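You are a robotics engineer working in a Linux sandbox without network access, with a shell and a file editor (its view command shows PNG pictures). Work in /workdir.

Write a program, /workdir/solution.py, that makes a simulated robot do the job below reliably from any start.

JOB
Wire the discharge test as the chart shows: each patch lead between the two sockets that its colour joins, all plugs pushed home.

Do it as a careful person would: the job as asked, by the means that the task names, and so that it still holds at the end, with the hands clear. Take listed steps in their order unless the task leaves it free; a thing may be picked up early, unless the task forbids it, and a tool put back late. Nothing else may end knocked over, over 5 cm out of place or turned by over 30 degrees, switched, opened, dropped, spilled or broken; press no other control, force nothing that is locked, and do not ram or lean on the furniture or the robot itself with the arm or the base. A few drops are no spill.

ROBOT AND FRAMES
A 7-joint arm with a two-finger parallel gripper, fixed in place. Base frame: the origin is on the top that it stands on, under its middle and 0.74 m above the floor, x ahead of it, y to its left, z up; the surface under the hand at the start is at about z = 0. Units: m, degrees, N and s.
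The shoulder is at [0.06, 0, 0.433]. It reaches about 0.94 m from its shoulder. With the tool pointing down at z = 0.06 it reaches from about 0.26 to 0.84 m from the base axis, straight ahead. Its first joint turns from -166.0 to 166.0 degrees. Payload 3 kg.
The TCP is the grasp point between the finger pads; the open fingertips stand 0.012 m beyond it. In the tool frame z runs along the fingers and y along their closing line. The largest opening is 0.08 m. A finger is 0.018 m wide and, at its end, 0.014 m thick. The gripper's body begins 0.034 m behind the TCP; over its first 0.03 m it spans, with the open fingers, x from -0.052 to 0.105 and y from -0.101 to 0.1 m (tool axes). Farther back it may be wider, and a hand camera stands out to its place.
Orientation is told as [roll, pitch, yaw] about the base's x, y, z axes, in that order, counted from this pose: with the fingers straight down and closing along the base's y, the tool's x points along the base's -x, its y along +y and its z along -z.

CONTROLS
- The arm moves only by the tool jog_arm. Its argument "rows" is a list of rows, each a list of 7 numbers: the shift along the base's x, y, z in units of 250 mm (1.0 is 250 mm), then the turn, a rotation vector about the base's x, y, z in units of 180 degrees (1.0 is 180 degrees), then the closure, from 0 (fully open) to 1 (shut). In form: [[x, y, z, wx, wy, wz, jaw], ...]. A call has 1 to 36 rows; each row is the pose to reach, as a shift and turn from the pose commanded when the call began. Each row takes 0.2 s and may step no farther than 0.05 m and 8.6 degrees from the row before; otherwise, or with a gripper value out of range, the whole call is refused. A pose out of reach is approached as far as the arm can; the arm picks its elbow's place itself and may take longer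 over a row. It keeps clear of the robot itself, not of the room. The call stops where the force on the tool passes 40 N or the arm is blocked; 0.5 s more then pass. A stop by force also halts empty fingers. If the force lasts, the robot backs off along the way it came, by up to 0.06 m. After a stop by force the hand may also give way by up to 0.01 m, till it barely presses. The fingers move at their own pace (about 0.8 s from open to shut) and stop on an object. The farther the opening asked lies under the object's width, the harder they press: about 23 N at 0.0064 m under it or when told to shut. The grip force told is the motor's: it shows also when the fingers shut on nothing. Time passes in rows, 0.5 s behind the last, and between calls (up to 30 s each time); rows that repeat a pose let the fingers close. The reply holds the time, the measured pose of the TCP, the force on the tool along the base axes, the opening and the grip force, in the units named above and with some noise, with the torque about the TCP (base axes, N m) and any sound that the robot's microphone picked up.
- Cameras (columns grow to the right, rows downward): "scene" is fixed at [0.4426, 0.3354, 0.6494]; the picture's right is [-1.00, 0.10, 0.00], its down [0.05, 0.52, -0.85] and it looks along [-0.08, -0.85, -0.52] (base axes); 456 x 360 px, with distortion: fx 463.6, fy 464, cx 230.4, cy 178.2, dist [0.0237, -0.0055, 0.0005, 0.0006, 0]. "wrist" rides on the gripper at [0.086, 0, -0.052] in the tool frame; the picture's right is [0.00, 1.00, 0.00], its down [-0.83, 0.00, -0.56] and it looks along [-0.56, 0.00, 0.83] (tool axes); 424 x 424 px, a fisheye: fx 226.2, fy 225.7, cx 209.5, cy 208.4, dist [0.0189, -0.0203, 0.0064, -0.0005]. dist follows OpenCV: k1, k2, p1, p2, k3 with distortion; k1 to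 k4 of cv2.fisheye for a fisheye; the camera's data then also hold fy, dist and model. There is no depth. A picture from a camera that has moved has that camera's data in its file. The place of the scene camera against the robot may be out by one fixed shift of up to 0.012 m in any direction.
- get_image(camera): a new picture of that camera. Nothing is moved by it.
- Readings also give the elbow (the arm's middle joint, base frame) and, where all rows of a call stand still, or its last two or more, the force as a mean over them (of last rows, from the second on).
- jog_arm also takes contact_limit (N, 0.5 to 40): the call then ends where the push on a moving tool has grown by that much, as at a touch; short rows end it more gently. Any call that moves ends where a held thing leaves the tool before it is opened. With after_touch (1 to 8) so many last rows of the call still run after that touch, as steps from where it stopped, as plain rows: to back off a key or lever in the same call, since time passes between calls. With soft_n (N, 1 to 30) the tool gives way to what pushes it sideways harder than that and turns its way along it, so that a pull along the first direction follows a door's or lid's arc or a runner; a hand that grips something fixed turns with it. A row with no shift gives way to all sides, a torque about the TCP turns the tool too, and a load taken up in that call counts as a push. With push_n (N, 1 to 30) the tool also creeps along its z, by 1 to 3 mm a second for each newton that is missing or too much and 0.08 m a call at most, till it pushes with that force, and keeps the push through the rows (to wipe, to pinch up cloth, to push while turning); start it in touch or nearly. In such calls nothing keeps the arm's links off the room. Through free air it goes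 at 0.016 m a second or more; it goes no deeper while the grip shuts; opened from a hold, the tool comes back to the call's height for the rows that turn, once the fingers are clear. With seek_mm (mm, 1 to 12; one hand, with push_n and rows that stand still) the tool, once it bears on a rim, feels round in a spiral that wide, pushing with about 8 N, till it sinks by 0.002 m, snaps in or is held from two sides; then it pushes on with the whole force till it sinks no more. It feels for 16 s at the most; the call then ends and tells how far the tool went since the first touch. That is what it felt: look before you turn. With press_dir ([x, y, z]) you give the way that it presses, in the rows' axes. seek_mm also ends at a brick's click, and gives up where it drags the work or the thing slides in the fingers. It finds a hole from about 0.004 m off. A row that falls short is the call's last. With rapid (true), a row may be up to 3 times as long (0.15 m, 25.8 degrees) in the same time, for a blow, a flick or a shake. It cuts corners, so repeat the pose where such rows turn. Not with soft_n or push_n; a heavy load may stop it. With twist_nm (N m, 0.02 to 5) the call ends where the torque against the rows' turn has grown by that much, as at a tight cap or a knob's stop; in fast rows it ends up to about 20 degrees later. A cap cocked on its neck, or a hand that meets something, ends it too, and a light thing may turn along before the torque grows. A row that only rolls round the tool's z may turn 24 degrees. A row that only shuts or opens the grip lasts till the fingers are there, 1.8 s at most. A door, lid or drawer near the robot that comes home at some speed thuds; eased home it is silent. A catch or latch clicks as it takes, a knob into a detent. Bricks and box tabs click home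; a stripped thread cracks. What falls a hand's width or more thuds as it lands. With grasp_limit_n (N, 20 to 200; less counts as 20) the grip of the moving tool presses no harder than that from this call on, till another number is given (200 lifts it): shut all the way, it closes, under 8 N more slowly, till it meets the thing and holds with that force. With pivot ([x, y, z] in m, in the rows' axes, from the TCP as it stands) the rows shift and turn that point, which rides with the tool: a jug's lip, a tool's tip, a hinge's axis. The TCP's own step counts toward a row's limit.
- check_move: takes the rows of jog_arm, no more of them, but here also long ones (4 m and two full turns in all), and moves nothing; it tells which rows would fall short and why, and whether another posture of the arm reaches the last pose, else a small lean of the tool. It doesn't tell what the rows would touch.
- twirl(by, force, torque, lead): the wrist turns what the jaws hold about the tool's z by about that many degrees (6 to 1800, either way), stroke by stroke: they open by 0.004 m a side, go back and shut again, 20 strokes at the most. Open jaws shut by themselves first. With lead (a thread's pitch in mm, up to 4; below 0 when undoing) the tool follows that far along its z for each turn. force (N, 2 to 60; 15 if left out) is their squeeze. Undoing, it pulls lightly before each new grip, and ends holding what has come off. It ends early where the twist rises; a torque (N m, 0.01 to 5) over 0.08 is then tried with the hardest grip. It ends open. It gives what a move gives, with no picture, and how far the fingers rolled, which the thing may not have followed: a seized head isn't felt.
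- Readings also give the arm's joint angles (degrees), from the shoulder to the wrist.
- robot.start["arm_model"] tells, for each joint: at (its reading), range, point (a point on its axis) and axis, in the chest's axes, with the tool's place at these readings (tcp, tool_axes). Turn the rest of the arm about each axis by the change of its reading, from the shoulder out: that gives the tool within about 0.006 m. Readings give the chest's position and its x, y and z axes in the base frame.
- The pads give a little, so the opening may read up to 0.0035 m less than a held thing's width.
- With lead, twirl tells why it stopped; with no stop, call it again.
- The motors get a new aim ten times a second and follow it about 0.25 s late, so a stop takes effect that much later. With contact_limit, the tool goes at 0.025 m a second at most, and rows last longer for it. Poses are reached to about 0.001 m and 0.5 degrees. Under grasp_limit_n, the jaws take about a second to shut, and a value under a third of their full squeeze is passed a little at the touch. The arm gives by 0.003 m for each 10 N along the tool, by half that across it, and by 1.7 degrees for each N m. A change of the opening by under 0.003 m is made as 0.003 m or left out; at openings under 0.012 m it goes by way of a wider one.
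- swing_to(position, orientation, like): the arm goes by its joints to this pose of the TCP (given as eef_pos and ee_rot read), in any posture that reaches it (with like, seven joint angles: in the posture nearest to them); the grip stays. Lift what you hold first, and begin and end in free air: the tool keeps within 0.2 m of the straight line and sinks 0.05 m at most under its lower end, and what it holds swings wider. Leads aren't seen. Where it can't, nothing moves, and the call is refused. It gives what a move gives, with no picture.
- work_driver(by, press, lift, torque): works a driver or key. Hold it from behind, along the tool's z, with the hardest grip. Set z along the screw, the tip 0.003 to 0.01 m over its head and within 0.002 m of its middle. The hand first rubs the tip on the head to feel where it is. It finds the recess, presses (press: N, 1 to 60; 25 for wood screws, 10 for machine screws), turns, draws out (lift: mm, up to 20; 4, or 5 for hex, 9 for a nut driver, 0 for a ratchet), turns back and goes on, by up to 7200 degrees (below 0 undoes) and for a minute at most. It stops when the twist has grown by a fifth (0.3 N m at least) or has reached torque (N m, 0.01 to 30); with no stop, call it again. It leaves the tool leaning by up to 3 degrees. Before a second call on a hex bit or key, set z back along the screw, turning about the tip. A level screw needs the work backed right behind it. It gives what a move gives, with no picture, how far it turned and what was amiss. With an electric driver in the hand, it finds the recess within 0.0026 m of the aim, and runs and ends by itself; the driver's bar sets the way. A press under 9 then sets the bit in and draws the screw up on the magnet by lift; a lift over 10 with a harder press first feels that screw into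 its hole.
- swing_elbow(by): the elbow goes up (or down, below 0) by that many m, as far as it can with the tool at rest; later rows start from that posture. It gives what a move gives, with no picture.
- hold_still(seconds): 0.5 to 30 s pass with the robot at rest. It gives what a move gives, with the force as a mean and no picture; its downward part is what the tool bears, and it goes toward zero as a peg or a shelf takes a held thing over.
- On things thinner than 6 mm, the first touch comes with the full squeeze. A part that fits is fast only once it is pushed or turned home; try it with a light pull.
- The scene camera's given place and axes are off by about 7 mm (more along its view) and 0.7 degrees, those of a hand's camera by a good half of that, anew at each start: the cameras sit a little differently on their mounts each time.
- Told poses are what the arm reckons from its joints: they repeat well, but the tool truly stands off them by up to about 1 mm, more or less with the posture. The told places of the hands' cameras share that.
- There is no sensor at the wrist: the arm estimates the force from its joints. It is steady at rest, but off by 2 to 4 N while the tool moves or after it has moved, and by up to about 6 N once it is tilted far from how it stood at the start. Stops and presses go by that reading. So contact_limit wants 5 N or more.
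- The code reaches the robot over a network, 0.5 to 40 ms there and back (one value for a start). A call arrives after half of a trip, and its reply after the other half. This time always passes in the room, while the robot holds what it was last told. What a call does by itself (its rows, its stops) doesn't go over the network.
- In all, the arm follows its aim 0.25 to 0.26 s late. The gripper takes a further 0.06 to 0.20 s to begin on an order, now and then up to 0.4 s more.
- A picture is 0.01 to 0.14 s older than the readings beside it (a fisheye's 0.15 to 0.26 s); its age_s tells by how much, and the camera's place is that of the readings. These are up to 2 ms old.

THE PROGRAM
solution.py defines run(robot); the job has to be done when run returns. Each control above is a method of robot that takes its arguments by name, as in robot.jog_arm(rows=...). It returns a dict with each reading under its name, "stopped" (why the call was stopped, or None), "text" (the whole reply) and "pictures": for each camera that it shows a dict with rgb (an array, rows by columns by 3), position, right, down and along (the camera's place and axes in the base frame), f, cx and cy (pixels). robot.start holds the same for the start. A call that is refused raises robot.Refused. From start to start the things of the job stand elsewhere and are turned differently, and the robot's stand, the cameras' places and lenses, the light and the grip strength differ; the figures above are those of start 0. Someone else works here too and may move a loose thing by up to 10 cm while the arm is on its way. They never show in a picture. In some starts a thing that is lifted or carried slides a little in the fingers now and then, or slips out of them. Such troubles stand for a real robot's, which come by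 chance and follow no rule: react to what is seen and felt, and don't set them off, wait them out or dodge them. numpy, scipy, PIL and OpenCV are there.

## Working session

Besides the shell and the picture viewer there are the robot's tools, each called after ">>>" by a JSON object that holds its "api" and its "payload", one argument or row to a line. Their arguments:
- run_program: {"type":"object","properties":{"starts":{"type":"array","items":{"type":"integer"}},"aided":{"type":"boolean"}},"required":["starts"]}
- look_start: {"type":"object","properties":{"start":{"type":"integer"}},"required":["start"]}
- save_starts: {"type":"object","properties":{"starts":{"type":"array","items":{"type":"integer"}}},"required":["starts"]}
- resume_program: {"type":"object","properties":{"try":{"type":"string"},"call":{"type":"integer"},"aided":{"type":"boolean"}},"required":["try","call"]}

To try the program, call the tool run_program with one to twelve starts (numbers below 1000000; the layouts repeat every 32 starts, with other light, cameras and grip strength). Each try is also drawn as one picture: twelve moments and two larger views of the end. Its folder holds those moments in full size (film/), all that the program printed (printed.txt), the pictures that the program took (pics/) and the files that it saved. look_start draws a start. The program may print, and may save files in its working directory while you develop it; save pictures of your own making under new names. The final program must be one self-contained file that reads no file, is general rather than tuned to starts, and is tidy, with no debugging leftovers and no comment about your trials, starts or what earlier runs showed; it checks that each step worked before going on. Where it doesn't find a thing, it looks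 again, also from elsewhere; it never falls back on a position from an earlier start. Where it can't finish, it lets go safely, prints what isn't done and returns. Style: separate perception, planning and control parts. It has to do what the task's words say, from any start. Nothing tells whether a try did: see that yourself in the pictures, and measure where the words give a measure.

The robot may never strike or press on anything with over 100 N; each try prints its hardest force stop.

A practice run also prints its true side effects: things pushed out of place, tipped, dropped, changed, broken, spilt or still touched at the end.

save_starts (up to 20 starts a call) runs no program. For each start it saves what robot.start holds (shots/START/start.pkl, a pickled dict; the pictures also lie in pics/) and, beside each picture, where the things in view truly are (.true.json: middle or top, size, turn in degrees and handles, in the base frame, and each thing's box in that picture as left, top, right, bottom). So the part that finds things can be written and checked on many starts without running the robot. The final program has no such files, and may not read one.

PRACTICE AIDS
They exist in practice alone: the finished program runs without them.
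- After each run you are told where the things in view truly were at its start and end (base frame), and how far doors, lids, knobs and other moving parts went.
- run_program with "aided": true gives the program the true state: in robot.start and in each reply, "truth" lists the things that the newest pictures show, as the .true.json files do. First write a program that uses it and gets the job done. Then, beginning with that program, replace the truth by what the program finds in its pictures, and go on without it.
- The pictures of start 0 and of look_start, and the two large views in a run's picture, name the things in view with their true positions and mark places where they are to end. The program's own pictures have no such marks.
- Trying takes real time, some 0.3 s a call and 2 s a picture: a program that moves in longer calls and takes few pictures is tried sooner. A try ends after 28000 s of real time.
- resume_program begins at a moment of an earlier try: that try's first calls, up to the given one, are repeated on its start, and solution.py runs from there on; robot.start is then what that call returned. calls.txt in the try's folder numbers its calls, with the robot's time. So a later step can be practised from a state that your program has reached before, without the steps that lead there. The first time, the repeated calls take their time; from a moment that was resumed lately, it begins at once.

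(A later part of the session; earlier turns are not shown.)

View /workdir/v/ends.png

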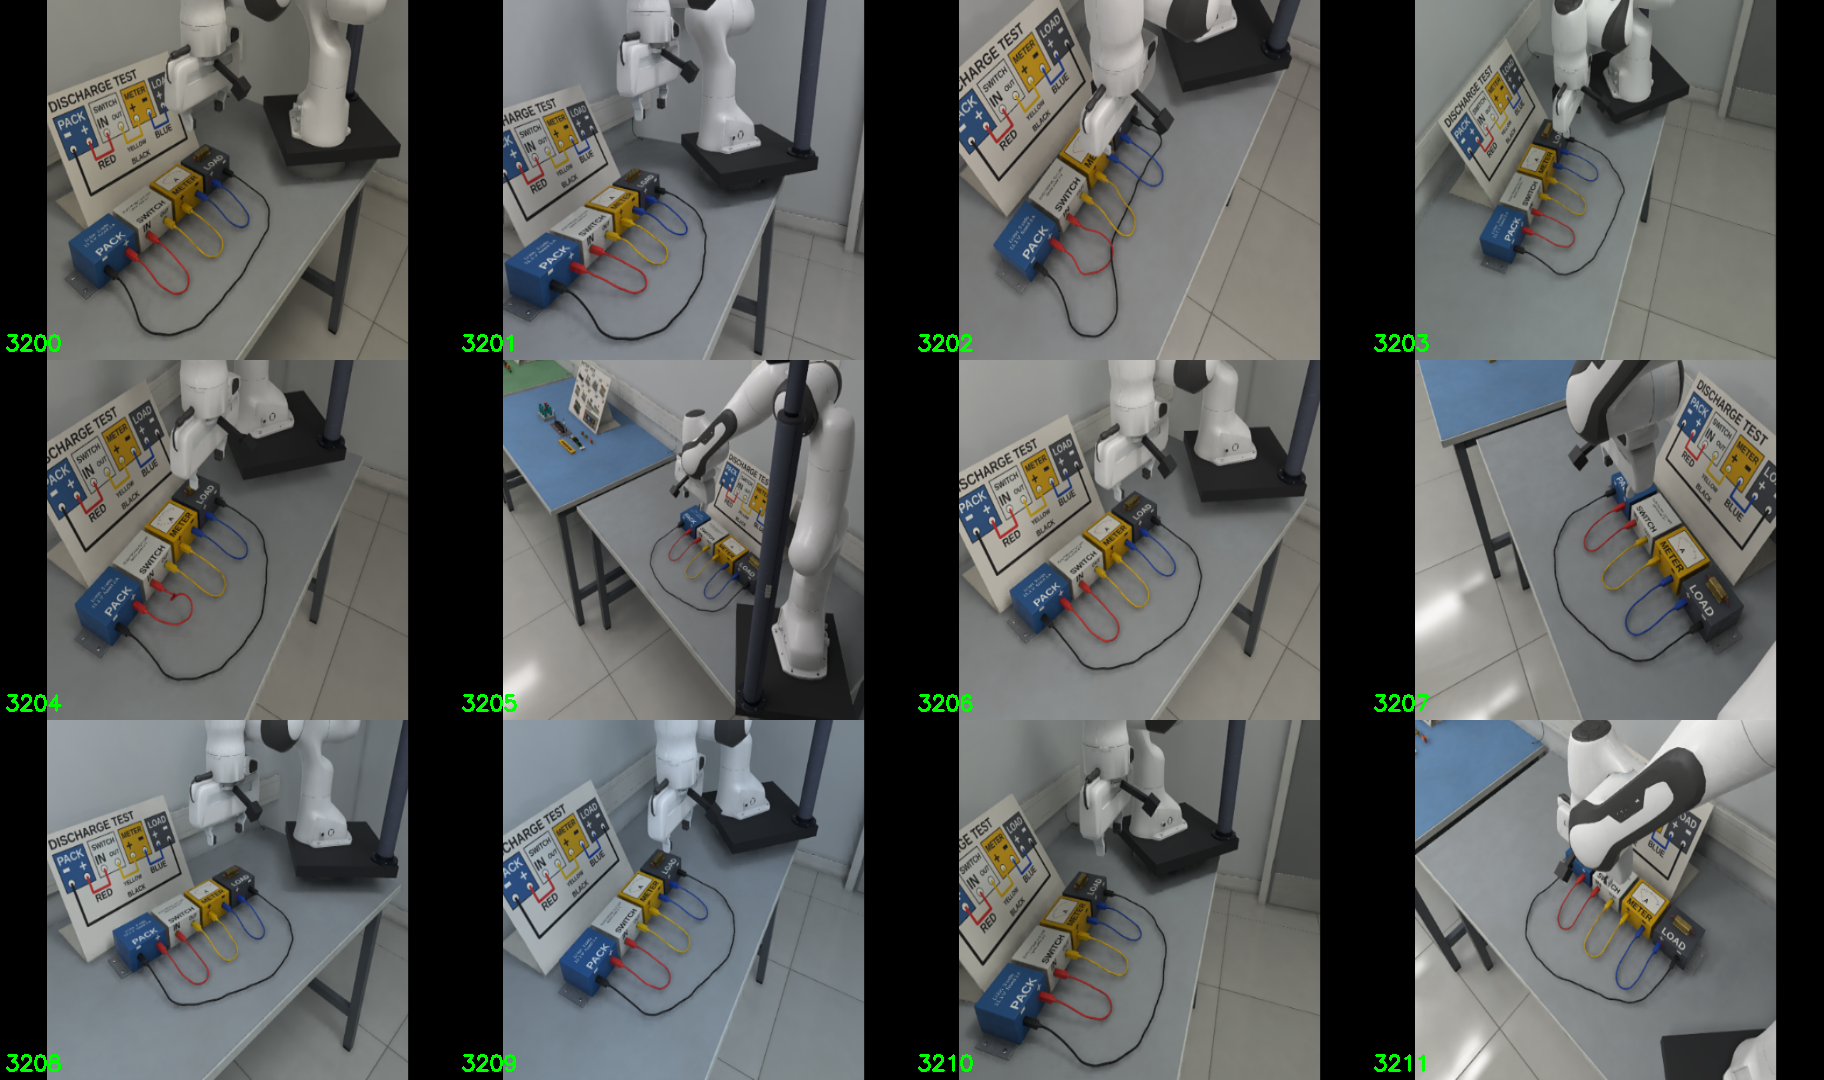

